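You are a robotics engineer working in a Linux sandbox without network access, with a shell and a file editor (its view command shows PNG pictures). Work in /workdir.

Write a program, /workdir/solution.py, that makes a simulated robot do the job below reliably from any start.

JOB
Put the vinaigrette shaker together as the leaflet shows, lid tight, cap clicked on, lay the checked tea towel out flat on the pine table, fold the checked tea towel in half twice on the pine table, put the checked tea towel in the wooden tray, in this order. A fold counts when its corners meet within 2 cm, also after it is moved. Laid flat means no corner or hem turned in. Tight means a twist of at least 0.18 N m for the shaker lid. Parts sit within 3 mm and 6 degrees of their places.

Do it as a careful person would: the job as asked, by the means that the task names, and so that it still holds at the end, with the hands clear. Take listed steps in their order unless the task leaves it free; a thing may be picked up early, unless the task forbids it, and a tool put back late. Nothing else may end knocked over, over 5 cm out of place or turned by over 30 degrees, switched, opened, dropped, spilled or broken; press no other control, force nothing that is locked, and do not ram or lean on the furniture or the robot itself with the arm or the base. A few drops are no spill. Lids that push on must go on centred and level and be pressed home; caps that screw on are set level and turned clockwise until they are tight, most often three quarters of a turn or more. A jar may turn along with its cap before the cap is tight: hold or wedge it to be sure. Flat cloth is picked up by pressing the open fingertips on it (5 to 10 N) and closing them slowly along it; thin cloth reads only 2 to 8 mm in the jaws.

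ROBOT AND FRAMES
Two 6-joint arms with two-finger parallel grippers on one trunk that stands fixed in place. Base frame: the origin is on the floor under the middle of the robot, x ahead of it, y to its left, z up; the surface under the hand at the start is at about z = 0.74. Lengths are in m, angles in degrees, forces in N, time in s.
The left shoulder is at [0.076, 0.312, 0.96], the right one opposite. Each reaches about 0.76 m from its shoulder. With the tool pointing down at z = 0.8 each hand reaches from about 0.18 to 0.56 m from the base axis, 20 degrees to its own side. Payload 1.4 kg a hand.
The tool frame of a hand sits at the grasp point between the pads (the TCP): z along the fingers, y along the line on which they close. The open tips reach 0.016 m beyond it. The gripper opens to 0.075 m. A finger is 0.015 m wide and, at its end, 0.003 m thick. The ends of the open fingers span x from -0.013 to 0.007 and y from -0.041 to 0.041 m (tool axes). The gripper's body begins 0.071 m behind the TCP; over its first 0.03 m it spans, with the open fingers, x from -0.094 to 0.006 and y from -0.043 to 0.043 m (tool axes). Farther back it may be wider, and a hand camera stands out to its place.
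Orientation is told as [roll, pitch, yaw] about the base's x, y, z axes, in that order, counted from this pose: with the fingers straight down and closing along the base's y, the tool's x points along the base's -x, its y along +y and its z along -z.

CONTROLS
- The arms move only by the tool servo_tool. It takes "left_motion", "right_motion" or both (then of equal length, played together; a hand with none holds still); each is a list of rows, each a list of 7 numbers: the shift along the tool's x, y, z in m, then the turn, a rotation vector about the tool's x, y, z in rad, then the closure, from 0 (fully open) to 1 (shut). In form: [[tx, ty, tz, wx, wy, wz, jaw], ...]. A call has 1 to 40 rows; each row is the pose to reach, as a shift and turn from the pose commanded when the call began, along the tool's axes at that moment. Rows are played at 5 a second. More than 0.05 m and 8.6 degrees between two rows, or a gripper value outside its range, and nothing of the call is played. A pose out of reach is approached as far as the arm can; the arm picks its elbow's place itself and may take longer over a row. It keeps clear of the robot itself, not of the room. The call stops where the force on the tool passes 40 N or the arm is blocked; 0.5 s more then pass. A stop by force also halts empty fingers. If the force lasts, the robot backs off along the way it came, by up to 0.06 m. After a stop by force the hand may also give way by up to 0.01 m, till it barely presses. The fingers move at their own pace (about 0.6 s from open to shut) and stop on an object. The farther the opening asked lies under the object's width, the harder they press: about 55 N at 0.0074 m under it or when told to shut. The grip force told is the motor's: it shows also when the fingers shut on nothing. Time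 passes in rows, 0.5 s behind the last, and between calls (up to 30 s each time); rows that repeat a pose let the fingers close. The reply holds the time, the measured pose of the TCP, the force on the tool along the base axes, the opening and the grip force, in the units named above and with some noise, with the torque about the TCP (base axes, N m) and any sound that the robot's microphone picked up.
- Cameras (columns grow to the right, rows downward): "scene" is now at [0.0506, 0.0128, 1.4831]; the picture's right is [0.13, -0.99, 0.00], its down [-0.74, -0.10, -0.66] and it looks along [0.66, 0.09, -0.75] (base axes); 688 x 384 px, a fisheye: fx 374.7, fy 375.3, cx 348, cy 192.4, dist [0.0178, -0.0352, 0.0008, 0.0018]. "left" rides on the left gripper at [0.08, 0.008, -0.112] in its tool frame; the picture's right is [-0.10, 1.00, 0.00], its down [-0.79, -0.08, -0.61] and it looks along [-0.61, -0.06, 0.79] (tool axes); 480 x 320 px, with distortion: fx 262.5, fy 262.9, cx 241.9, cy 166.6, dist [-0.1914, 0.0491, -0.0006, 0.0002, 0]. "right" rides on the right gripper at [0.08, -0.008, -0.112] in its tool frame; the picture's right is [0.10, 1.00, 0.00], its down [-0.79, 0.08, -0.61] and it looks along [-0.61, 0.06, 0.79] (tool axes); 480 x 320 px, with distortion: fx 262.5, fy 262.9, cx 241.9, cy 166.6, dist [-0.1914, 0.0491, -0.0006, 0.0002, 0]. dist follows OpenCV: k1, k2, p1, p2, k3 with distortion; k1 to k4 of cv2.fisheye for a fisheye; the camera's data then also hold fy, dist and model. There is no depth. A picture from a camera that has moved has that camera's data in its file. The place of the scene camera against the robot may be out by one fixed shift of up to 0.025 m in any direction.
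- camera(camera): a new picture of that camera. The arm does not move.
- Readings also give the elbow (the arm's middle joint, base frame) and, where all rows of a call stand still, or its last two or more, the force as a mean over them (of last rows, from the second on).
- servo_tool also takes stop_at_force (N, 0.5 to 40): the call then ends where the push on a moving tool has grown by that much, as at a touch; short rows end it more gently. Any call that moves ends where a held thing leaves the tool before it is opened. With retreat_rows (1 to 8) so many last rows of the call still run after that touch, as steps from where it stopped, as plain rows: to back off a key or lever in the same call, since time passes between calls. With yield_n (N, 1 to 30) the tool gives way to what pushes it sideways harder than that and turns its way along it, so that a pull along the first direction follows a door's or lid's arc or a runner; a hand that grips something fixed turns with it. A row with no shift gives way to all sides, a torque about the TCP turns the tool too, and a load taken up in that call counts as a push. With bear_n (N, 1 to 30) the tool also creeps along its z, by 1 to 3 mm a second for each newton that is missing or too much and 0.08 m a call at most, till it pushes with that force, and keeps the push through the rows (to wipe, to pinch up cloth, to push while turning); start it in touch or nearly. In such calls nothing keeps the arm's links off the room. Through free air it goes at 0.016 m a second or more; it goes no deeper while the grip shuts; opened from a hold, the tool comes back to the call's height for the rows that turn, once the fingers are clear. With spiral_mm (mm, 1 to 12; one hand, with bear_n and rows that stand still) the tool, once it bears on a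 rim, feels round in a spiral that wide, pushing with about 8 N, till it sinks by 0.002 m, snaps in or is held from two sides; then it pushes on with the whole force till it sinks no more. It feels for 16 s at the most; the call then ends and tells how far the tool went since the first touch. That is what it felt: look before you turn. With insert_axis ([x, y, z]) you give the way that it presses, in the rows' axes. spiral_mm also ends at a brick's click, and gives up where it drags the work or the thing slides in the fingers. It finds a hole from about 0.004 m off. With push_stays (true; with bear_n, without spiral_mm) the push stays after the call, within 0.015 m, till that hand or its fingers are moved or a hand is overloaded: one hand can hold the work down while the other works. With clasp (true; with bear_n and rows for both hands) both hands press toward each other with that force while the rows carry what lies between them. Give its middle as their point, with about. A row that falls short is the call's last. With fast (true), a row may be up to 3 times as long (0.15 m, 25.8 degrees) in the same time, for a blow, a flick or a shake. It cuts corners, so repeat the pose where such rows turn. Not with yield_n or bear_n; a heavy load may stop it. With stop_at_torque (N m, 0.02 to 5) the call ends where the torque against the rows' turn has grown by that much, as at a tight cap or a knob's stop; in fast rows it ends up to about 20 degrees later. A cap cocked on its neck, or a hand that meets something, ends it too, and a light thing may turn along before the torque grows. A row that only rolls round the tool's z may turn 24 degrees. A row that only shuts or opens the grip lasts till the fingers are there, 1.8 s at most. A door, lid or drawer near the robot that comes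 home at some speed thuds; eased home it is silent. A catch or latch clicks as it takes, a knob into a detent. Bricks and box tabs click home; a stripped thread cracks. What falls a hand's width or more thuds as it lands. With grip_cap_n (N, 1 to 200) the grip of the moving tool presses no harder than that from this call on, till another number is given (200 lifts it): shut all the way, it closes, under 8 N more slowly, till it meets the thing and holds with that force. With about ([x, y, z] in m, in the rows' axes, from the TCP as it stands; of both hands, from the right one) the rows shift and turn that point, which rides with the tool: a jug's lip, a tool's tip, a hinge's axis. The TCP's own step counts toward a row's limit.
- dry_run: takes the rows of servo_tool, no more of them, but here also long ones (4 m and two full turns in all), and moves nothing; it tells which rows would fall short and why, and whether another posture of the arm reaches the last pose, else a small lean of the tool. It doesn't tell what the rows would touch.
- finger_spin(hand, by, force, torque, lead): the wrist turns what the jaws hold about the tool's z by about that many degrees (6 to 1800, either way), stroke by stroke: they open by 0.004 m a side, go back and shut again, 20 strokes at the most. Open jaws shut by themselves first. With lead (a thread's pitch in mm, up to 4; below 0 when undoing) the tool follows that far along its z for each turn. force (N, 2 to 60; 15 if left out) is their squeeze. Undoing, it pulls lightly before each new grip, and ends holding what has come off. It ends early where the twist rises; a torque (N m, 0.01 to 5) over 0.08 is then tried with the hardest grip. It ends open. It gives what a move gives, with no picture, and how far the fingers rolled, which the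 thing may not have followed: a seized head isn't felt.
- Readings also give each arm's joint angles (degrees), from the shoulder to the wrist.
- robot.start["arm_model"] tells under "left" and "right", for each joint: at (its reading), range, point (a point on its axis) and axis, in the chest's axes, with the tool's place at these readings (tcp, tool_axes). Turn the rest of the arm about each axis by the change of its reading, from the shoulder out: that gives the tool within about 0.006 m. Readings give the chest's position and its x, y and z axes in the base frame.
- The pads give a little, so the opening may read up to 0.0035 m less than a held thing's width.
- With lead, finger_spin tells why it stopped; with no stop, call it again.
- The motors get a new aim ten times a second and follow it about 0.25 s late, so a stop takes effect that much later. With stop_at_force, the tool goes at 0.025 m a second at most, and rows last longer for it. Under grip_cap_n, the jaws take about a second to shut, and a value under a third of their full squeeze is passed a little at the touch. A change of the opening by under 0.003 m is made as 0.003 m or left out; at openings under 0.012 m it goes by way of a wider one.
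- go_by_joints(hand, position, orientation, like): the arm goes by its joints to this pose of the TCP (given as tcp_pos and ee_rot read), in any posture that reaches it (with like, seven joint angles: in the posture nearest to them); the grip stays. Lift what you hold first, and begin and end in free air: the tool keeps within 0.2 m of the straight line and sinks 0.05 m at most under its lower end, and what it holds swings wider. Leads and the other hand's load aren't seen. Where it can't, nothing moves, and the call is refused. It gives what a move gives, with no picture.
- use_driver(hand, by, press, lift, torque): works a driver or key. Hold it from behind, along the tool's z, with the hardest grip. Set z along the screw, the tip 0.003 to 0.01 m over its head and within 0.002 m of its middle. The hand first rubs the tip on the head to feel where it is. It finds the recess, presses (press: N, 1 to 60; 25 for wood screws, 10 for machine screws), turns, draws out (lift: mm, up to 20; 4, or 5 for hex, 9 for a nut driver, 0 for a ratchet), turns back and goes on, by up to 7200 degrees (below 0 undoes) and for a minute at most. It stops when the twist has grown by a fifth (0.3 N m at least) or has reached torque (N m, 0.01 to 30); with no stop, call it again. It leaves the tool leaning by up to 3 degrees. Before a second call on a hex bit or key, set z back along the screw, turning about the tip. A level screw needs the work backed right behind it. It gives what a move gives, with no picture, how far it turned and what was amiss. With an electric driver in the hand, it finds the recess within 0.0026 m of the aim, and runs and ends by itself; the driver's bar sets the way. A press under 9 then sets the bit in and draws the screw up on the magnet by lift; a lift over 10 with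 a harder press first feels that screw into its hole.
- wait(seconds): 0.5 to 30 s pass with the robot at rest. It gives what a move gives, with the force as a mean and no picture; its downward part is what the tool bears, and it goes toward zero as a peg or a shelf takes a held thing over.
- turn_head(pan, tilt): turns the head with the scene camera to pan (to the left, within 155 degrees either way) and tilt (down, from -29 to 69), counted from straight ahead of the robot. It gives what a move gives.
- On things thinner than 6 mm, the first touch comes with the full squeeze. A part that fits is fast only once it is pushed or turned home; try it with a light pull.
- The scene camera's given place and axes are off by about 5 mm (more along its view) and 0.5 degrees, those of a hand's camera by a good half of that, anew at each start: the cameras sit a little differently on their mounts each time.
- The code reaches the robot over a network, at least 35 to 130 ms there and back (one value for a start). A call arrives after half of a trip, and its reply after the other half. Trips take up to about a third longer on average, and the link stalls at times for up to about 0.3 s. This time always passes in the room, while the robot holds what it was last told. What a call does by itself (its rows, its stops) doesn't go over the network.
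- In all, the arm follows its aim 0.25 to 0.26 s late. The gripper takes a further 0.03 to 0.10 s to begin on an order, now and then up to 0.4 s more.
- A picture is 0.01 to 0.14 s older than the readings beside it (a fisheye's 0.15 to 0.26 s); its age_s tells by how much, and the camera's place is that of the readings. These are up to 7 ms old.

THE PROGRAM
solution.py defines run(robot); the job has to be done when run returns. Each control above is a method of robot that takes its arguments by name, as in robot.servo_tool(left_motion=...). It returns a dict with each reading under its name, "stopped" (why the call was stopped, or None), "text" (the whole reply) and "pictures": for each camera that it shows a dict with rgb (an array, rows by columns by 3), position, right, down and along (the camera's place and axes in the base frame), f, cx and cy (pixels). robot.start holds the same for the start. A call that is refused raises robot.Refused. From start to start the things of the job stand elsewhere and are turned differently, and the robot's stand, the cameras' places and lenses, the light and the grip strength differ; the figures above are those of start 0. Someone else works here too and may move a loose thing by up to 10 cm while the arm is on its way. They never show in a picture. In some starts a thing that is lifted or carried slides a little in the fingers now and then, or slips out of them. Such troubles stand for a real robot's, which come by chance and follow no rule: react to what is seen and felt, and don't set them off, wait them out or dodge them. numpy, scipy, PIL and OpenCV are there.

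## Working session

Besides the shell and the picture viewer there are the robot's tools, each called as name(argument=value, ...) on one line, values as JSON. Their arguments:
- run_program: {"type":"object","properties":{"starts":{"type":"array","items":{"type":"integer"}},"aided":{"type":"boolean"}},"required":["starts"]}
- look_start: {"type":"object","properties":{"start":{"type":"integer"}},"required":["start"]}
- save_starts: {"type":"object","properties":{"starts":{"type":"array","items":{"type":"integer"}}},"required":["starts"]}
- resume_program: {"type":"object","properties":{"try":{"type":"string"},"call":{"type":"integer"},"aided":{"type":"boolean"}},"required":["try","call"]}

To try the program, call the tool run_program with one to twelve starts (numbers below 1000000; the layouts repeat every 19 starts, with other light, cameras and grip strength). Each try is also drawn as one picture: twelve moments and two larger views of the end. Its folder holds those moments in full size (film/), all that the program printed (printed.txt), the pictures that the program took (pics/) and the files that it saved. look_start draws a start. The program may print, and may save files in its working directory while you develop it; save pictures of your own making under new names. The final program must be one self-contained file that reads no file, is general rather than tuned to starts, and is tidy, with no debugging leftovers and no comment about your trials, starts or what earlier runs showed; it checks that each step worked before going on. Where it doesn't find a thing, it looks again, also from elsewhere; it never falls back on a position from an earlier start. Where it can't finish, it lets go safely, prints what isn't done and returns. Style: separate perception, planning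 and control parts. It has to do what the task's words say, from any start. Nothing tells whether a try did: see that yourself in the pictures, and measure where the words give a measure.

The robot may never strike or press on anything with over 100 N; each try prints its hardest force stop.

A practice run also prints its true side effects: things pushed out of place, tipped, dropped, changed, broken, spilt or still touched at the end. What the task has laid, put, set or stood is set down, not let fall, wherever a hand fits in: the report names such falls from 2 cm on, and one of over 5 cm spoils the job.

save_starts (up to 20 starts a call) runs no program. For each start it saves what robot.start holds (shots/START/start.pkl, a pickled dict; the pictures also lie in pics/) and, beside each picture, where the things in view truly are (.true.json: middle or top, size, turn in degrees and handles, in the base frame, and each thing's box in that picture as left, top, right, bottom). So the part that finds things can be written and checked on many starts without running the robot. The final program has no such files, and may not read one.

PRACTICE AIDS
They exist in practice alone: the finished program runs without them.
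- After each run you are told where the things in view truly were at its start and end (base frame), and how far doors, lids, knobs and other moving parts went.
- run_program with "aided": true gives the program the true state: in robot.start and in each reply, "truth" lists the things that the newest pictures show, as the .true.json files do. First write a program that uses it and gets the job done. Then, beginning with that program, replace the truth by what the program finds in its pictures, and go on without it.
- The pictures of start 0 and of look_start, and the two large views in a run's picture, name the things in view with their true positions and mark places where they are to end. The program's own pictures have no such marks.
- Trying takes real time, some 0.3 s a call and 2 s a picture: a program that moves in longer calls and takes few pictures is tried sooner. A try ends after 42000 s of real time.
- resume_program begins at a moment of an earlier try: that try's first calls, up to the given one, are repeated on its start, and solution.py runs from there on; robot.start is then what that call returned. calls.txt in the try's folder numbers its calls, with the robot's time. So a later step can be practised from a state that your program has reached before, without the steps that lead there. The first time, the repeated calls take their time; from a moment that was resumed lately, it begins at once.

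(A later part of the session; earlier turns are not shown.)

```bash
cd /workdir/dev && cat z3.py && grep -h "shake \|exp1" ../runs/137_*/trace.txt | cut -c1-200
```

```text
real_run=run; _repeated=repeated; _print=print; FAILED=[]
def print(s,*a):
    if str(s)[0] in '[r' or str(s).startswith(('Stopped','It may')): _print(s,*a)
def repeated(rig,step,recover,tries):
    if tries<6: return _repeated(rig,step,recover,tries)
    try:
        if not FAILED: _repeated(rig,step,recover,4)
    except Exception: FAILED.append(1); trace('SHAKER FAILED',traceback.format_exc()[-250:],level=0); withdraw(rig)
def body(robot):
    global RNG
    RNG=np.random.default_rng(int(robot.start['pictures']['scene']['rgb'].sum())); real_run(robot)
Rig.PATIENCE=1330; _call=Rig.call; OVER=[]
def call(s,name,**a):
    if s.time>1600 and not OVER: OVER.append(1); raise GaveUp('time')
    return _call(s,name,**a)
Rig.call=call
def low_hem():
    RIG[0].look(); c=C(); c=c[np.argsort(c[:,2])]; return mm(norm(c[0]-c[1])),mm(c[:2,2]-TABLE)
_st=Spreader.stretch
def shake(self,kind,span,trailing):
    arms=self.rig.arms; way,n,A={'x':(0,5,0.07),'X':(0,3,0.075),'y':(90,4,0.06)}[kind]; push=self.pull(2); ends=[]
    for s in (-1,1):
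        r=plan_carry(arms,{a:[replace(station_of(a),point=station_of(a).point+heading(self.place.yaw+way)*A*s)] for a in arms}); ends.append({a:a.joints_for(r[a][-1]) for a in arms})
    sh=np.sin(2*np.pi*np.arange(1,n*(3+(n<5))+1)/n)
    self.rig.ROW_SHIFT,self.rig.ROW_TURN=0.145,25
    try:
        with contextlib.suppress(Dropped): self.rig.play({a:[Step(a.goal+(ends[int(s>0)][a]-a.goal)*abs(s),a.gap,push[a]) for s in sh] for a in arms},hold=9,free=False,fast=True)
    finally: del self.rig.ROW_SHIFT,self.rig.ROW_TURN
    self.check_grips()
def stretch(self,station,trailing):
    span=_st(self,station,trailing)
    if trailing:
        self.abreast([(-0.01,0.4)],span,trailing,2,hold=5); out=[low_hem()]
        for kind in RNG.permutation(list('xXy')):
            if out[-1][0]>478 and len(out)>1: break
            shake(self,kind,span,trailing); out+=[str(kind),low_hem()]
        trace('shake',terse(mm(span),*out)); span=_st(self,station,trailing)
    return span
Spreader.stretch=stretch
_lay=FirstFold.lay
def lay(self,span,drop):
    low, high = lane(self.layout)
    crease, along = vec(0.42, min(low + 0.39, high - 0.06, 0.06), TABLE), heading(self.WAY)
    outward = {arm: heading(self.WAY + 90 * arm.side) for arm in self.rig.arms}
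    push = {arm: way * self.PULL for arm, way in outward.items()}
    for k in range(4 if self.rig.time<1080 else 0):
        lean,drift,tilt,run=pick(0,40,70),pick(-0.02,0.02),pick(-0.008,0.008),pick(0.04,0.09)
        stations=laying(drop,run,0.015)
        ways = {arm: [self.grips[arm].station(crease + way * span / 2 + along * ahead + UP * (height+arm.side*tilt*min(height/drop,1)) + vec(drift*np.clip((height-drop+0.09)/0.105,0,1),0,0), bearing(-way), -along * np.interp(height,(0.02,0.1),(40,lean)))
                      for ahead, height in stations] for arm, way in outward.items()}
        self.carry({arm: way[:1] for arm, way in ways.items()}, 0.025, hold=5, push=push)
        leans=[round(lean_of(a.pose)@-along) for a in ways]; self.rig.look(); h=fold_truth(self.WAY-90,True)
        self.carry({arm: way[1:] for arm, way in ways.items()}, 0.012, push=push)
        self.rig.look(); trace('exp1',lean,*mm((drift,tilt,run)),*leans,fold_truth(self.WAY-90,True),'hang',h)
        self.carry({arm: way[-3:1:-2] for arm, way in ways.items()}, 0.025, hold=0, push=push)
    _lay(self,span,drop)
FirstFold.lay=lay
[390] shake 457 (480 [76 85]) x (481 [57 85])
[431] shake 465 (488 [112 131]) X (489 [104 119])
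[481] shake 469 (481 [93 109]) x (476 [85 99]) X (474 [83 100]) y (474 [96 104])
[521] shake 458 (484 [84 136]) y (480 [96 139])
[611] shake 438 (457 [83 116]) x (470 [65 97]) X (464 [64 88]) y (460 [81 110])
[342] shake 456 (481 [75 113]) x (482 [68 107])
[420] exp1 0 -20 -8 90 36 -6 near [-1 -5] far [16 -21] z [2 1 1 3] hang near [-3 -5] far [-7 -11] z [35 42 20 27]
[425] exp1 0 -20 8 40 32 -10 near [-2 -4] far [17 -20] z [4 1 1 3] hang near [-1 -1] far [10 -15] z [21 37 39 43]
[430] exp1 0 20 -8 90 39 -4 near [-3 -1] far [13 -21] z [5 1 2 3] hang near [-3 -3] far [11 -22] z [33 48 25 31]
[435] exp1 70 -20 -8 90 52 20 near [-3 -1] far [14 -20] z [6 1 2 4] hang near [-2 1] far [11 -20] z [38 49 21 27]
[271] shake 456 (487 [103 130]) x (457 [91 135]) y (486 [100 142])
[352] shake 446 (491 [83 110]) x (487 [81 99])
[443] shake 460 (266 [77 325]) y (278 [73 326]) X (288 [82 343]) x (313 [81 370])
[619] shake 487 (459 [103 192]) X (463 [102 222]) y (462 [106 216]) x (475 [108 225])
[340] shake 452 (446 [83 105]) x (438 [73 104]) X (455 [76 106]) y (437 [86 107])
[392] shake 465 (480 [92 99]) X (484 [84 91])
[469] shake 466 (493 [89 110]) x (493 [80 107])
[510] shake 458 (490 [94 104]) y (489 [90 103])
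[633] shake 458 (482 [91 112]) x (488 [80 107])
[366] shake 424 (455 [101 108]) X (446 [92 104]) x (443 [90 104]) y (467 [100 105])
[407] shake 451 (453 [45 111]) y (480 [73 104])
[483] exp1 0 -20 -8 90 34 -8 near [-1 0] far [-7 -7] z [5 5 1 2] hang near [9 -3] far [-6 -17] z [30 37 21 30]
[488] exp1 40 -20 -8 90 48 15 near [-1 0] far [-2 -1] z [6 4 2 4] hang near [-2 2] far [-6 -5] z [30 31 22 31]
[493] exp1 70 20 8 40 73 45 near [-2 7] far [-5 -3] z [5 4 2 2] hang near [14 7] far [0 -37] z [12 1 45 57]
[498] exp1 70 20 8 40 80 52 near [6 -4] far [2 -1] z [4 2 1 2] hang near [16 10] far [-4 -30] z [13 1 41 55]
[332] shake 457 (451 [78 104]) X (469 [75 100]) x (466 [77 112]) y (473 [78 103])
[375] shake 469 (488 [94 117]) X (486 [96 113])
[442] shake 466 (491 [68 123]) y (490 [70 118])
[536] shake 470 (477 [95 118]) x (473 [87 126]) y (482 [98 121])
[692] shake 453 (481 [40 109]) x (482 [54 96])
[358] shake 457 (472 [65 78]) y (479 [72 75])
[412] shake 462 (494 [60 94]) y (496 [74 86])
[507] exp1 70 20 -8 90 68 32 near [10 -18] far [8 1] z [16 6 7 4] hang near [14 8] far [14 -6] z [47 40 45 41]
[512] exp1 40 -20 8 90 72 38 near [12 -14] far [14 -1] z [2 3 6 4] hang near [12 5] far [13 -9] z [45 36 64 61]
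[517] exp1 0 -20 -8 40 48 9 near [6 -10] far [8 -4] z [4 2 4 6] hang near [8 7] far [10 -26] z [59 54 35 32]
[522] exp1 70 -20 -8 90 54 21 near [10 -9] far [11 1] z [13 5 5 1] hang near [11 7] far [13 1] z [56 50 33 25]
[630] shake 452 (490 [102 127]) x (490 [109 113])
[510] shake 432 (304 [98 181]) x (317 [87 162]) X (312 [89 170]) y (317 [94 175])
[556] shake 435 (288 [127 227]) x (297 [110 214]) X (303 [109 211]) y (326 [113 211])
[642] shake 437 (476 [84 103]) y (484 [84 96])
[380] shake 461 (473 [91 111]) X (477 [84 105]) x (477 [86 102]) y (478 [86 108])
[456] exp1 0 -20 -8 40 31 -8 near [2 -1] far [7 -5] z [1 1 1 3] hang near [-3 -25] far [4 -10] z [45 48 24 27]
[461] exp1 40 -20 -8 90 48 11 near [3 -2] far [5 -6] z [3 1 1 5] hang near [1 -25] far [8 2] z [43 43 17 22]
[466] exp1 40 20 -8 90 62 27 near [3 -2] far [4 -6] z [3 1 1 5] hang near [2 -19] far [7 -1] z [42 36 22 32]
[471] exp1 0 20 -8 40 50 13 near [-4 1] far [-3 -12] z [2 1 1 5] hang near [1 -12] far [7 -5] z [50 48 26 33]
[357] shake 410 (422 [99 103]) x (390 [78 96]) X (408 [82 101]) y (406 [95 104])
[398] shake 450 (484 [69 90]) X (480 [65 81])
[474] exp1 70 -20 8 90 74 38 near [17 7] far [2 0] z [6 4 1 8] hang near [13 -16] far [1 0] z [21 14 48 64]
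[479] exp1 0 -20 8 40 71 18 near [23 1] far [5 -4] z [5 3 1 8] hang near [10 -8] far [0 -9] z [21 17 39 55]
[484] exp1 70 -20 8 90 59 17 near [15 7] far [4 -1] z [5 4 1 8] hang near [11 -8] far [1 -13] z [18 15 36 49]
[489] exp1 40 -20 -8 90 74 38 near [12 6] far [3 1] z [6 5 1 10] hang near [11 -8] far [1 -10] z [30 22 29 45]
```

```bash
cd /workdir/dev && python3 a2.py 137 | cut -c1-220
```

```text
137_start206 <318: 0.17 316> show lay <407: 0.87 94> aA45 <449: 0.9 55> aB45 <498: 0.89 121> aA45 <538: 0.89 48> show lay <629: 0.92 31> <639: 0.9 37> 

137_start207 <280: 0.18 324> show lay <359: 0.98 7> p p <384: 0.99 2> FLAT T <522: 0.27 484> show <565: 0.25 477> show <610: 0.31 453> 

137_start208 T T T T <207: 0.16 321> show lay <288: 0.77 102> show lay <369: 0.84 57> show lay <461: 0.7 170> show show <541: 0.39 95> show lay <637: 0.71 178> 

137_start209 <266: 0.16 317> show lay <357: 0.9 65> bA45 <411: 0.96 32> p p <434: 0.98 28> aB45 <487: 0.93 55> aB45 <529: 0.98 22> p p <552: 0.99 1> FLAT T <688: 0.27 486> 

137_start210 T T T T T <569: 0.17 322> show lay <650: 0.97 10> p p <673: 0.99 3> FLAT 

137_start211 <281: 0.16 320> T <297: 0.16 320> show lay <384: 0.84 62> bA45 <425: 0.97 12> p p <449: 0.99 6> FLAT T T <690: 0.26 492> 

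137_start212 <254: 0.15 323> show lay <349: 0.95 55> aB45 <393: 0.95 39> p p <415: 0.96 43> aA45 <462: 0.97 16> p p <484: 0.99 3> aB45 <554: 0.96 39> p p <578: 0.97 23> <588: 0.97 25> p p <612: 0.96 24> show show lay <71

137_start213 <287: 0.17 309> show show lay <376: 0.97 20> <387: 0.97 18> aA45 <431: 0.98 6> p p <455: 0.99 1> FLAT 

137_start214 T T T <414: 0.16 316> show show <471: 0.43 175> T <518: 0.24 306> show <566: 0.27 254> show lay <647: 0.93 40> 

137_start215 <291: 0.16 319> show show <341: 0.38 218> show <393: 0.24 328> show show <443: 0.27 292> show lay <527: 0.82 174> bB45 <575: 0.74 182> show lay <659: 0.94 53> 

137_start216 <245: 0.16 315> show show <297: 0.35 206> show lay <397: 0.96 32> p p <421: 0.98 10> FLAT 

137_start217 <283: 0.16 319> show lay <374: 0.8 74> bA45 <416: 0.99 6> p T <439: 0.99 6> FLAT T <610: 0.28 481> 
```

```bash
cd /workdir/dev && cat src/60_towel.py
```

```text
def fingertips(arm):
    return arm.pose.to_base(TIPS)


class ClothHandler:
    """Pinches, carries and lets go of cloth. `phase` tells where the corner that ends on top lies among the checks."""

    EMPTY = 0.0003

    def __init__(self, rig, layout, parts, phase=None):
        self.rig, self.layout, self.phase = rig, layout, phase
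        self.room = Room(layout, parts, heap=False)
        self.grips, self.yaw = {}, 0.0

    def survey(self):
        return Cloth(self.rig.look(), self.layout)

    def measure(self, yaw):
        """The towel as a Sheet whose axis has about this bearing."""
        sheet = Sheet(self.survey(), yaw)
        self.yaw = sheet.yaw
        return sheet

    def judge(self, fault, complaint):
        """A fault of over 1 has the towel laid out anew; when time runs short, only a gross one does."""
        if fault > (1 if self.rig.has_time(400) else 3):
            raise Untidy(complaint)
        if fault > 1:
            print(f"It may be that {complaint}.")

    def checked(self, yaw, size, complaint):
        """The towel as a Sheet, if its outline has this size and so shows that the layers lie on one another."""
        sheet = self.measure(yaw)
        trace("checked", round(self.rig.time), terse(mm(sheet.extents().T), mm(sheet.raggedness()), round(sheet.yaw)), fold_truth(sheet.yaw, size is HALVED), level=0)  #DBG
        self.judge(max(abs(sheet.extents() - size).max() / 0.011, sheet.raggedness() / 0.024), complaint)
        return sheet

    def check_corners(self, sheet, complaint, hidden=()):
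        """Looks at the quartered sheet's corners from close by. Those of the lower layers may be known from before they were `hidden`."""
        right, corner = self.rig.right, sheet.corner(-1, -1).tip
        self.rig.travel(right, plan_look(right, corner, sheet.yaw + 45, self.room), hold=3, gap=WIDEST)
        cloth = self.glance(right, corner)
        self.rig.travel(right, parking(right), pace=0.04)
        step = cloth.step(corner, sheet.yaw)
        corners = np.array([*step, cloth.own_corner(step.mean(0), sheet.yaw, self.phase), *hidden])
        trace("corners", terse(mm((corners - C()[LAYERS[0]])[:, :2] @ rotation(UP * sheet.yaw)[:2, :2]), mm(norm(corners[:, None] - corners).max())), level=0); keep("corners", corner, sheet.yaw, self.phase, hidden)  #DBG
        self.judge(norm(corners[:, None] - corners).max() / 0.02, complaint)

    def persist(self, work, sheet, size):
        """Does a work on a sheet of this size, and begins it again after a trouble that has left the sheet as it was."""
        self.yaw = sheet.yaw
        for last in (False, False, True):
            mark(f"{type(self).__name__}{ncall()}", self)  #DBG
            try:
                return work(sheet)
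            except SETBACKS as trouble:
                report(trouble)
                self.free_hands()
                if last or isinstance(trouble, Untidy):
                    raise Untidy(str(trouble)) from trouble
            sheet = self.checked(self.yaw, size, "the towel has been disturbed")

    def glance(self, arm, point):
        return Cloth(self.rig.look(arm), self.layout, patch(point))

    def hover(self, poses):
        """Brings the open hands over {arm: Pose}, to where their cameras have a good view."""
        self.rig.follow({arm: [overhead(arm, pose.shifted(vec(0, 0.06 * arm.side, 0))), hovering(arm, pose)]
                         for arm, pose in poses.items()}, hold=3, gap=WIDEST, grip_cap_n=200)

    def press(self, poses, force):
        """Sets the fingertips down at {arm: Pose}. Returns how far over these they came to rest."""
        pushes, low = dict.fromkeys(poses, 0.0), {arm: pose.raised(0.004) for arm, pose in poses.items()}
        self.rig.straight(low, pace=0.006, free=False)
        for _ in range(7):
            light = [arm for arm in poses if arm.force[2] < force - 2]
            if not light:
                break
            for arm in light:
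                pushes[arm] += min(force - arm.force[2], 4 if arm.force[2] < 3 else 7)
            self.rig.follow({arm: [low[arm]] for arm in light}, least=2, push={arm: -UP * pushes[arm] for arm in light}, free=False)
        trace("pressed", [(mm(a.pose.p - p.p), round(a.force[2], 1)) for a, p in poses.items()])  #DBG
        return {arm: arm.pose.p[2] - pose.p[2] for arm, pose in poses.items()}

    def press_on(self, poses, gap, force, within=0.0025):
        """The same for open hands that hover, and are first brought to within so much of their places."""
        high = {arm: pose.raised(0.02) for arm, pose in poses.items()}
        self.rig.straight(high, pace=0.015, gap=gap)
        self.rig.settle(high, within=within, tries=4)
        return self.press(poses, force)

    def level(self, arms, gap):
        """Tips the pressing hands till both fingers of each bear."""
        bounds, last = {arm: [-math.inf, math.inf] for arm in arms}, dict.fromkeys(arms, 0)
        log = {arm: [] for arm in arms}  #DBG
        for _ in range(9):
            goals = {}
            for arm in arms:
                axes, roll = arm.pose.R, math.degrees(arm.pose.R[2, 1])
                lever = (arm.torque - np.cross(axes @ TIPS, arm.force)) @ unit(np.cross(axes[:, 1], UP)) / max(arm.force[2], 3)
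                log[arm].append(mm(lever))  #DBG
                if abs(lever) > 0.22 * gap:
                    way, bounds[arm][int(lever < 0)] = np.sign(lever), roll
                    step = np.clip((bounds[arm][int(lever > 0)] - roll) * way / 2, 0.2, 0.8 * min(2 * abs(lever) / gap, 1) ** 2 + 0.1)
                    goals[arm], last[arm] = rolled(arm.target, way * (step + 0.3 * (way != last[arm]))), way
            if not goals:
                break
            self.rig.nudge(goals)
        trace("level", list(log.values()))  #DBG

    def work_jaws(self, goals, gap, rows):
        """Opens or shuts the fingers on cloth while the hands go to {arm: Pose}.

        Cloth that gives in the jaws ends a call as if it had been dropped, so the call is taken up again.
        """
        push, before = {arm: arm.load for arm in goals}, {arm: (arm.goal, arm.course, arm.load) for arm in goals}
        for _ in range(4):
            with contextlib.suppress(Dropped):
                return self.rig.follow({arm: [pose] for arm, pose in goals.items()}, gap=gap, push=push, least=rows, hold=3, free=False)
            for arm in goals:
                arm.gap, (arm.goal, arm.course, arm.load), rows = arm.opening, before[arm], 2
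            with contextlib.suppress(Dropped):
                self.rig.play({arm: [Step(arm.goal, arm.gap, arm.load)] for arm in goals}, free=False)

    def pinch(self, inwards, sags, advance=0.0):
        """Shuts the pressing fingers along the cloth and lifts them clear.

        {arm: bearing} leads into the cloth; the hands may advance that way as they shut.
        """
        self.work_jaws({arm: arm.target.shifted(heading(inward) * advance) for arm, inward in inwards.items()}, 0, rows=3)
        with contextlib.suppress(Dropped):
            self.rig.straight({arm: arm.pose.raised(0.006) for arm in inwards}, pace=0.01)
        self.grips.update({arm: Grip(station_of(arm), inward, sags[arm]) for arm, inward in inwards.items()})
        trace("pinched", [(a.name, a.opening, round(yaw_of(a.pose)), round(angle_between(a.pose.R[:, 2], -UP)), towel_held(a)) for a in inwards])  #DBG
        self.check_grips()

    def approach(self, poses):
        """Hovers over {arm: Pose}. A hand that holds the towel leans out of the way."""
        if None in poses.values():
            raise Trouble("the towel's edge is out of reach")
        for holder, (arm, pose) in itertools.product(self.grips, poses.items()):
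            self.rig.straight({holder: giving_way(self.rig.arms, holder, arm, [pose, hovering(arm, pose)])}, pace=0.012)
        self.hover(poses)

    def press_ridges(self, sheet, ridges, gap):
        """Sets the open fingers down for {arm: Ridge}, after a close look at each place. Returns what `pinch` takes."""
        inwards = {arm: sheet.yaw + ridge.inward for arm, ridge in ridges.items()}
        points = {arm: sheet.at(*ridge.spot) + heading(inwards[arm]) * ridge.inset for arm, ridge in ridges.items()}
        poses = {arm: plan_ridge(arm, points[arm], inwards[arm], self.room, gap, ridge.pitch, ridge.leeway)
                 for arm, ridge in ridges.items()}
        self.approach(poses)
        for arm, ridge in ridges.items():
            cloth, inward = self.glance(arm, points[arm]), heading(inwards[arm])
            seen = sheet.seen_again(ridge.spot, cloth)
            edge = sheet.at(*ridge.spot) if seen is None else seen
            beyond = cloth.edge_offset(edge, heading(inwards[arm] + 90), -inward, (-0.02, 0.02), 0.018 if seen is None else 0.03)
            trace("ridge", arm.name, None if seen is None else mm(seen - sheet.at(*ridge.spot)), beyond and mm(beyond))  #DBG
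            if seen is None and beyond is None:
                raise Trouble("the towel is not where it was")
            point = edge + inward * (ridge.inset - (beyond or 0))
            poses[arm] = poses[arm].shifted(point - points[arm])
            if awkwardness(arm, poses[arm], self.room, gap, sink=PRESS_DEPTH) == math.inf:
                poses[arm] = plan_ridge(arm, point, inwards[arm], self.room, gap, ridge.pitch, ridge.leeway)
                self.approach({arm: poses[arm]})
        sags = self.press_on(poses, gap, 10, 0.0015)
        self.level(poses, gap)
        return inwards, sags

    def smooth_out(self, goals, gap):
        """Opens the pressing fingers while the hands go to {arm: Pose}, which flattens the ridges that they had pinched up."""
        self.work_jaws(goals, gap, rows=8)
        self.rig.relax(*goals)
        self.release(*goals, gap=gap)

    def pat(self, corners, puller=None):
        """Turns {arm: Corner} down. The fingers stay off the cloth on their way, as they would drag it along.

        A `puller` then draws its corner outward while the other hand keeps pressing.
        """
        strokes = {arm: stroke for arm, corner in corners.items() if (stroke := plan_stroke(self.rig.arms, arm, corner, self.room, 0.008))}
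        if not strokes:
            return
        self.rig.follow({arm: [overhead(arm, stroke[0], 0.86), stroke[0].raised(0.025)] for arm, stroke in strokes.items()}, gap=0.008)
        sags = self.press({arm: stroke[0] for arm, stroke in strokes.items()}, 5)
        self.rig.follow({arm: [pose.raised(max(sags[arm], -0.002)) for pose in stroke[1:-1]] for arm, stroke in strokes.items()}, pace=0.008)
        self.press({arm: stroke[-1] for arm, stroke in strokes.items()}, 7)
        if puller and len(strokes) > 1:
            routes = {arm: [arm.target.shifted(-0.02 * corners[arm].inward * (arm is puller))] for arm in strokes}
            if puller.margin(routes[puller][0]) > 1:
                self.rig.follow(routes, pace=0.004, push={arm: arm.load for arm in strokes}, free=False)
                trace("pulled", [(mm(a.pose.p - a.target.p), a.force) for a in strokes])  #DBG
                self.rig.relax(*strokes)
        self.rig.straight({arm: overhead(arm, arm.target, arm.target.p[2] + 0.02) for arm in strokes}, pace=0.012, hold=0)
        self.rig.straight({arm: overhead(arm, stroke[0], 0.86) for arm, stroke in strokes.items()}, hold=0)
        trace("patted", [arm.name for arm in strokes])  #DBG

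    def check_grips(self):
        for arm in self.grips:
            if arm.opening < self.EMPTY:
                raise Dropped(f"the {arm.name} hand has no hold on the towel")

    def carry(self, ways, pace=0.025, **options):
        """Takes the fingertips together along {arm: [Station]}, and goes on if the cloth only gave in the jaws."""
        routes = plan_carry(self.rig.arms, ways)
        trace("carry", round(min(arm_gap(self.rig.arms, dict(zip(routes, ps))) for ps in zip(*routes.values())), 3), [(max(round(angle_between(p.R[:, 2], -UP)) for p in r), round(angle_between(r[-1].R[:, 2], -UP)), round(yaw_of(r[-1])), round(1000 * norm(r[-1].to_base(TIPS) - ways[a][-1].point))) for a, r in routes.items()])  #DBG
        for _ in range(3):
            with contextlib.suppress(Dropped):
                self.rig.follow(routes, pace=pace, **options)
                break
            self.check_grips()
            reached = np.argmin(sum(norm(np.array([pose.p for pose in route]) - arm.pose.p) for arm, route in routes.items()))
            routes = {arm: route[reached:] for arm, route in routes.items()}
        self.check_grips()

    def release(self, *arms, gap=0.045):
        """Opens the fingers and takes them up over everything."""
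        for arm in arms:
            self.grips.pop(arm, None)
        self.work_jaws({arm: arm.target for arm in arms}, gap, rows=5)
        self.rig.straight({arm: overhead(arm, arm.target, arm.target.p[2] + 0.05) for arm in arms}, pace=0.012, hold=0)
        self.rig.straight({arm: overhead(arm, arm.target.shifted(vec(0, 0.04 * arm.side, 0))) for arm in arms}, hold=0)

    def put_down(self, *arms):
        """Lowers what the hands hold onto whatever lies under them and lets go."""
        heights = ndimage.maximum_filter(self.layout.heights * ~self.layout.leaflet, 19)
        stations = {arm: station_of(arm) for arm in arms}
        for station in stations.values():
            station.point[2] = TABLE + 0.018 + self.layout.at(station.point[None], heights)[0]
        self.rig.follow(plan_carry(self.rig.arms, {arm: [station] for arm, station in stations.items()}), pace=0.02)
        self.release(*arms)

    def free_hands(self):
        """Sets the towel down in the middle of the bare pine, if it is held aloft, and parks the hands."""
        self.grips = {arm: grip for arm, grip in self.grips.items() if arm.opening >= self.EMPTY}
        with contextlib.suppress(Trouble):
            if idle := [arm for arm in self.rig.arms if arm not in self.grips]:
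                self.release(*idle)
                park(self.rig, *idle)
            if any(fingertips(arm)[2] > TABLE + 0.025 for arm in self.grips):
                self.carry(plan_setting_down(self.layout, {arm: station_of(arm) for arm in self.grips}))
                self.put_down(*self.grips)
        with contextlib.suppress(Trouble):
            if self.grips:
                self.release(*self.grips)
        self.grips.clear()
        withdraw(self.rig)


class Spreader(ClothHandler):
    """Opens the towel out and lays it flat, with a long hem toward the robot.

    `side` tells in which direction the hands go as they lay cloth down, or which long hem is meant.
    """

    AWAY, BACK = 1, -1
    INSET, PULL, TRAILING = 0.02, 3, 45
    HELD_INSET, GATHERED = 0.032, 0.046

    def __init__(self, rig, layout, parts):
        super().__init__(rig, layout, parts)
        self.place = plan_spread(layout)
        self.depths = 0.17, self.place.centre[0] + room_beyond(layout, self.place)

    @staticmethod
    def gap_for(corner, misses=0):
        return (0.042 if corner.sound else 0.052) + 0.01 * misses

    def corner_pose(self, arm, corner, facing, misses=0):
        """The pose astride a corner, as near to its tip as the hand can get; or None."""
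        poses = (plan_pinch(self.rig.arms, arm, corner.tip + corner.inward * (self.INSET + 0.008 * misses + deeper),
                            astride(corner, facing), self.room, self.gap_for(corner, misses)) for deeper in (0, 0.012, 0.025))
        return next(filter(None, poses), None)

    def take_corners(self, corners, facing, misses=0):
        """Pinches {arm: Corner}, after a close look at each. A hand that misses tries again, farther in."""
        poses = {arm: self.corner_pose(arm, corner, facing, misses) for arm, corner in corners.items()}
        if None in poses.values():
            raise Trouble("a corner of the towel is out of reach")
        self.hover(poses)
        for arm, corner in corners.items():
            cloth = self.glance(arm, corner.tip)
            seen = cloth.corner_near(corner, 0.025) or cloth.corner_toward(-corner.inward, corner.tip, 0.07)
            trace("corner", arm.name, round(corner.angle), corner.sound, seen and (round(seen.angle), mm(seen.tip - corner.tip), near_truth(seen.tip)))  #DBG
            if seen is None:
                raise Trouble("the towel is not where it was")
            corners = {**corners, arm: replace(corner, tip=seen.tip, inward=seen.inward if seen.angle < 110 else corner.inward)}
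            poses[arm] = self.corner_pose(arm, corners[arm], facing, misses) or poses[arm]
        gap = max(self.gap_for(corner, misses) for corner in corners.values())
        sags = self.press_on(poses, gap, 10 + misses)
        self.level([arm for arm in corners if corners[arm].sound or misses], gap)
        try:
            self.pinch({arm: bearing(corner.inward) for arm, corner in corners.items()}, sags)
        except Dropped:
            if misses == 2:
                raise
            missed = {arm: corner for arm, corner in corners.items() if arm.opening < self.EMPTY}
            self.release(*missed)
            self.take_corners(missed, facing, misses + 1)

    def span(self):
        return norm(fingertips(self.rig.left) - fingertips(self.rig.right))

    def station(self, arm, along, height, span, trailing):
        """A hand's station over the towel's place. Its corner points at the other's, and `trailing` degrees away from the robot."""
        station = self.grips[arm].station(self.place.at(along, arm.side * span / 2, TABLE + height), self.place.yaw - arm.side * (90 - trailing))
        return Station(vec(np.clip(station.point[0], *self.depths), station.point[1:]), np.clip(station.yaw, -95, 95), UPRIGHT)

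    def pull(self, force):
        return {arm: heading(self.place.yaw + 90 * arm.side) * force for arm in self.rig.arms}

    def abreast(self, stations, span, trailing, pull=0, **options):
        """Takes both hands, `span` apart, through (along, height) stations."""
        self.carry({arm: [self.station(arm, *station, span, trailing) for station in stations] for arm in self.rig.arms},
                   push=self.pull(pull), **options)

    def stretch(self, station, trailing):
        """Lifts the towel and moves the hands apart till it holds them back. Returns its length between them."""
        span = self.span() - 0.015
        self.carry({arm: [replace(station_of(arm), point=at_height(fingertips(arm), max(fingertips(arm)[2], TABLE + 0.12)))]
                    for arm in self.rig.arms}, hold=0)
        for wanted in np.arange(span, 0.68, 0.02):
            self.abreast([station], wanted, trailing, free=wanted == span)
            tension = -np.mean([arm.force @ way for arm, way in self.pull(1).items()])
            if tension > self.PULL and wanted > span:
                trace("stretched", span, wanted, self.span(), tension, towel_truth(self.rig.look() and None))  #DBG
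                return self.span() - 0.001 * (tension - self.PULL)
        raise Dropped("the towel does not come taut between the hands")

    def trail(self):
        """Hangs the towel from the right hand and trails it over the table. Returns its lowest corner.

        If it hangs shorter than its diagonal, the way is scaled down to suit.
        """
        right, y, scale = self.rig.right, min(self.place.centre[1] + 0.17, 0.07), 1
        start = station_of(right)
        self.carry({right: [replace(start, point=at_height(start.point, 0.9) + vec(0.2 * (0.4 - start.point[0]), 0, 0))]}, hold=0)
        for last in (False, False, True):
            way = [Station(vec(0.4, y - aside * scale, TABLE + height * scale), yaw, UPRIGHT)
                   for aside, height, yaw in ((0.06, 0.38, 20), (0, 0.63, 30), (0.1, 0.57, 0), (0.3, 0.43, -40), (0.52, 0.26, -70))]
            self.carry({right: way[:2]}, hold=6)
            self.carry({right: way[2:]})
            tip = self.survey().corner_toward(heading(90))
            trace("trailed", scale, tip and (tip.tip, round(tip.angle), near_truth(tip.tip), mm(norm(tip.tip - way[-1].point))))  #DBG
            if tip is None:
                raise Dropped("the towel does not trail on the table")
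            if (last or tip.angle < 115) and self.corner_pose(self.rig.left, tip, False):
                return tip
            scale = np.clip(norm(tip.tip - way[-1].point) / 0.47, 0.55, 1)
        raise Trouble("the towel's lowest corner is out of reach")

    def show(self, side):
        """Lays out the towel, which hangs doubled between the hands, so that the corner of one half shows."""
        way = [(side * along - 0.008, height) for along, height in ((-0.165, 0.35), (-0.02, 0.225), (0.06, 0.16), (0.133, 0.08))]
        self.abreast(way, self.stretch(way[0], 0) - 0.004, 0, 1)
        cloth = self.survey()
        trace("shown", side, [(round(c.angle), c.sound, mm(norm(c.tip - fingertips(self.rig.right))), near_truth(c.tip, 0.03)) for c in cloth.corners if c.tip[0] * side < 0.4 * side])  #DBG
        return cloth

    def open_out(self, cloth):
        """From any heap: hangs the towel by a corner and takes the lowest one too, so that a third one shows.

        If the two are opposite corners, one hand changes over to the third and the towel is laid out.
        """
        (left, right), upper = self.rig.arms, 0
        first = next((corner for corner in first_corners(cloth) if self.corner_pose(right, corner, False)), None)
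        if first is None:
            raise Trouble("the towel is out of reach")
        self.take_corners({right: first}, False if first.sound else None)
        self.take_corners({left: self.trail()}, False)
        for side in (self.AWAY, self.BACK):
            cloth, held = self.show(side), {arm: fingertips(arm) for arm in self.rig.arms}
            if self.span() < 0.5:
                break
            upper = upper_half(cloth, *held.values()) if side == self.AWAY else -upper
            if third := third_corner(cloth, held, upper):
                self.put_down(third[0])
                self.take_corners(dict([third]), side == self.BACK)
                return self.lay_out(-side, 0.024)
        self.put_down(left, right)

    def hem(self, cloth, side, blunt=False):
        """The corners, by hand, at the ends of a long hem; None unless both are sound, or may be `blunt`."""
        ways = {arm: heading(self.place.yaw + arm.side * (90 - 45 * side)) for arm in self.rig.arms}
        corners = {arm: cloth.corner_toward(way) for arm, way in ways.items()}
        if not all(corner and (corner.sound or blunt) for corner in corners.values()) or len(cloth.top.points) < (75 if blunt else 35):
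            return None
        corners = {arm: corner if corner.sound else replace(corner, inward=-ways[arm]) for arm, corner in corners.items()}
        length = norm(np.subtract(*(cloth.top.spot(corner.tip) for corner in corners.values())))
        across = corners[self.rig.left].tip - corners[self.rig.right].tip
        trace("hem", side, blunt, mm(length), mm(norm(across)), round(bearing(across)), [(round(c.angle), near_truth(c.tip)) for c in corners.values()])  #DBG
        return corners if (10.5 if blunt else 11.8) * CHECK < length < 13.2 * CHECK and abs(bearing(across) - 90) < 30 else None

    def lay_out(self, side, doubt=0.018):
        """Hangs the towel from the held corners and lays it out.

        The hands part as they open, so that no finger pushes slack into a hem. Beside the board they stay in the air.
        """
        arms, trailing, drop = self.rig.arms, -self.TRAILING * side, self.place.size[0] - self.HELD_INSET
        first = -side * self.place.size[0] / 2 - 0.012 * (side == self.BACK)
        run_in = max(side * (self.place.centre[0] + first - self.depths[side == self.BACK]), 0)
        *way, end = [(first + side * (drop + ahead), height) for ahead, height in laying(drop, run_in, doubt)]
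        span = self.stretch((way[0][0] + 0.06 * side, way[0][1]), trailing)
        self.abreast(way[:1], span, trailing, self.PULL, hold=5)
        spy("hang")  #DBG
        ends = {arm: self.station(arm, *end, span, trailing) for arm in arms}
        parting = {arm: heading(self.place.yaw + arm.side * (90 + trailing))
                   * np.clip(self.layout.tray.distance(ends[arm].point) - 0.035, 0, self.GATHERED / 2) for arm in arms}
        pressing = [arm for arm in arms if self.layout.board.distance(ends[arm].point) > 0.05]
        for arm in arms:
            ends[arm].point[2] += 0 if arm in pressing else BOARD_HEIGHT + 0.002
            ends[arm] = plan_landing(arms, arm, ends[arm], parting[arm], self.room)
        self.carry({arm: [replace(self.station(arm, *station, span, trailing), lean=ends[arm].lean) for station in way[1:]] + [ends[arm]]
                    for arm in arms}, 0.016, push=self.pull(self.PULL))
        spy("landed")  #DBG
        if pressing:
            self.press({arm: arm.target.raised(-end[1]) for arm in pressing}, 7)
        self.smooth_out({arm: arm.target.shifted(parting[arm]) for arm in arms}, self.GATHERED)

    def lay_again(self, cloth, side):
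        """Takes a long hem, by choice the one on this side, and lays the towel out anew. Returns which, or 0 if none shows."""
        for blunt, each in itertools.product((False, True), (side, -side)):
            if corners := self.hem(cloth, each, blunt):
                self.take_corners(corners, each == self.AWAY)
                trace("pass", each, "blunt" if blunt else "astride", self.TRAILING)  #DBG
                self.lay_out(each)
                return each
        return 0

    def smooth(self, sheet):
        """Turns the corners down and draws each diagonal taut."""
        for far, near in itertools.permutations(self.rig.arms):
            self.pat({near: sheet.corner(self.BACK, near.side), far: sheet.corner(self.AWAY, far.side)}, far)

    def draw_into_place(self, sheet):
        """Presses on the sheet near the hem that is to lead, clear of the board, and slides it."""
        side, poses, shifts = np.sign(self.place.centre[0] - sheet.at(0, 0)[0]), {}, {}
        for arm in self.rig.arms:
            spots = [(side * (sheet.size[0] / 2 - 0.03), arm.side * aside) for aside in (0.21, 0.18, 0.15, 0.12)]
            spot = next((spot for spot in spots if self.layout.board.distance(np.array([sheet.at(*spot), self.place.at(*spot)])).min() > 0.025), spots[-1])
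            point = sheet.at(*spot)
            poses[arm], shifts[arm] = plan_pinch(self.rig.arms, arm, point, any_yaw(arm, point), self.room, 0.008), self.place.at(*spot) - point
        if None in poses.values():
            raise Trouble("the towel's edge is out of reach")
        aside = np.clip(np.mean([shift[1] for shift in shifts.values()]), -0.02, 0)
        self.rig.follow({arm: [overhead(arm, pose, 0.86), pose.raised(0.025)] for arm, pose in poses.items()}, gap=0.008)
        self.press(poses, 6)
        self.rig.straight({arm: leant_into_reach(arm, goal, 2, goal.to_base(TIPS)) or arm.target for arm, shift in shifts.items()
                           for goal in [arm.target.shifted(vec(side * max(side * shift[0], 0), aside, 0))]},
                          pace=0.006, push={arm: arm.load for arm in poses}, free=False)
        self.rig.relax(*poses)
        self.release(*poses, gap=0.008)

    def full_sheet(self, cloth):
        """The towel as a Sheet if it lies open at its full size with a long hem toward the robot, or else None."""
        if len(cloth.top.points) < 60:
            return None
        sheet = Sheet(cloth, self.place.yaw)
        trace("flat?", len(sheet.weave.points), mm(sheet.size), mm(sheet.sides()), mm(sheet.raggedness()), [int(c.sound) for c in cloth.corners], round(sheet.yaw), mm(sheet.at(-sheet.size[0] / 2, 0)[0]), *sides())  #DBG
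        full = (sheet.size > (0.345, 0.485)).all() and sheet.size[0] < 0.39 and (sheet.sides() > (0.335, 0.475)).all()
        return sheet if full and abs(sheet.yaw) < 16 and sheet.raggedness() < 0.04 else None

    def in_place(self, sheet):
        return -0.013 < sheet.at(0, 0)[0] - self.place.centre[0] < 0.022 and abs(sheet.yaw) < 10

    def spread(self, anew):
        """Lays the towel out till it lies flat, and returns it as a Sheet. If `anew`, it is laid even if it lies flat already."""
        side, passes, touches = self.BACK, 0, [None] * 3 * anew
        while True:
            cloth = self.survey()
            trace("laid", 0, towel_truth()); mark(f"laid{ncall()}", self)  #DBG
            sheet = self.full_sheet(cloth)
            if sheet and self.in_place(sheet) and touches[-1:] == [self.smooth] and sheet.raggedness() < 0.014:
                return sheet
            if not self.rig.has_time(-100 if sheet else 0):
                raise GaveUp("the towel does not come to lie flat")
            touch = sheet and (self.smooth if self.in_place(sheet) else self.draw_into_place)
            try:
                if touch and touches[-1:] != [touch] and len(touches) < 3:
                    touches.append(touch)
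                    touch(sheet)
                else:
                    touches = []
                    if passes < 3 and (side := self.lay_again(cloth, -side)):
                        passes += 1
                    else:
                        side, passes = self.BACK, 0
                        self.open_out(cloth)
                park(self.rig)
            except SETBACKS as trouble:
                report(trouble)
                side, passes = -side, passes + 1
                self.free_hands()
```

```bash
cd /workdir/dev && cat w3.py; python3 w3.py 5 0.75 137_206:407,449,498,538,629 137_212:349,393,415,462,484,554,578,612 137_214:647 137_215:527,575,659 137_208:288,369,461
```

```text
"""w3.py cols scale RUN:n,n,n ... : scene views at these calls, ortho"""
from env import *
ims=[]
for a in sys.argv[3:]:
    r,ns=a.split(':'); r=glob.glob(f'/workdir/runs/{r.replace("_","_start")}')[0].split('/')[-1]; L=load_log(r)
    for n in map(int,ns.split(',')):
        v=[v for v in L['views'] if v.fisheye and v.call<=n][-1]
        from v9 import mark
        im=cv2.resize(mark(v)[120:340,190:520],(660,440),interpolation=cv2.INTER_CUBIC)
        cv2.putText(im,f"{r[9:]}:{v.call}",(4,24),0,0.9,(255,255,0),2); ims.append(im)
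show(ims,int(sys.argv[1]),float(sys.argv[2]))
```

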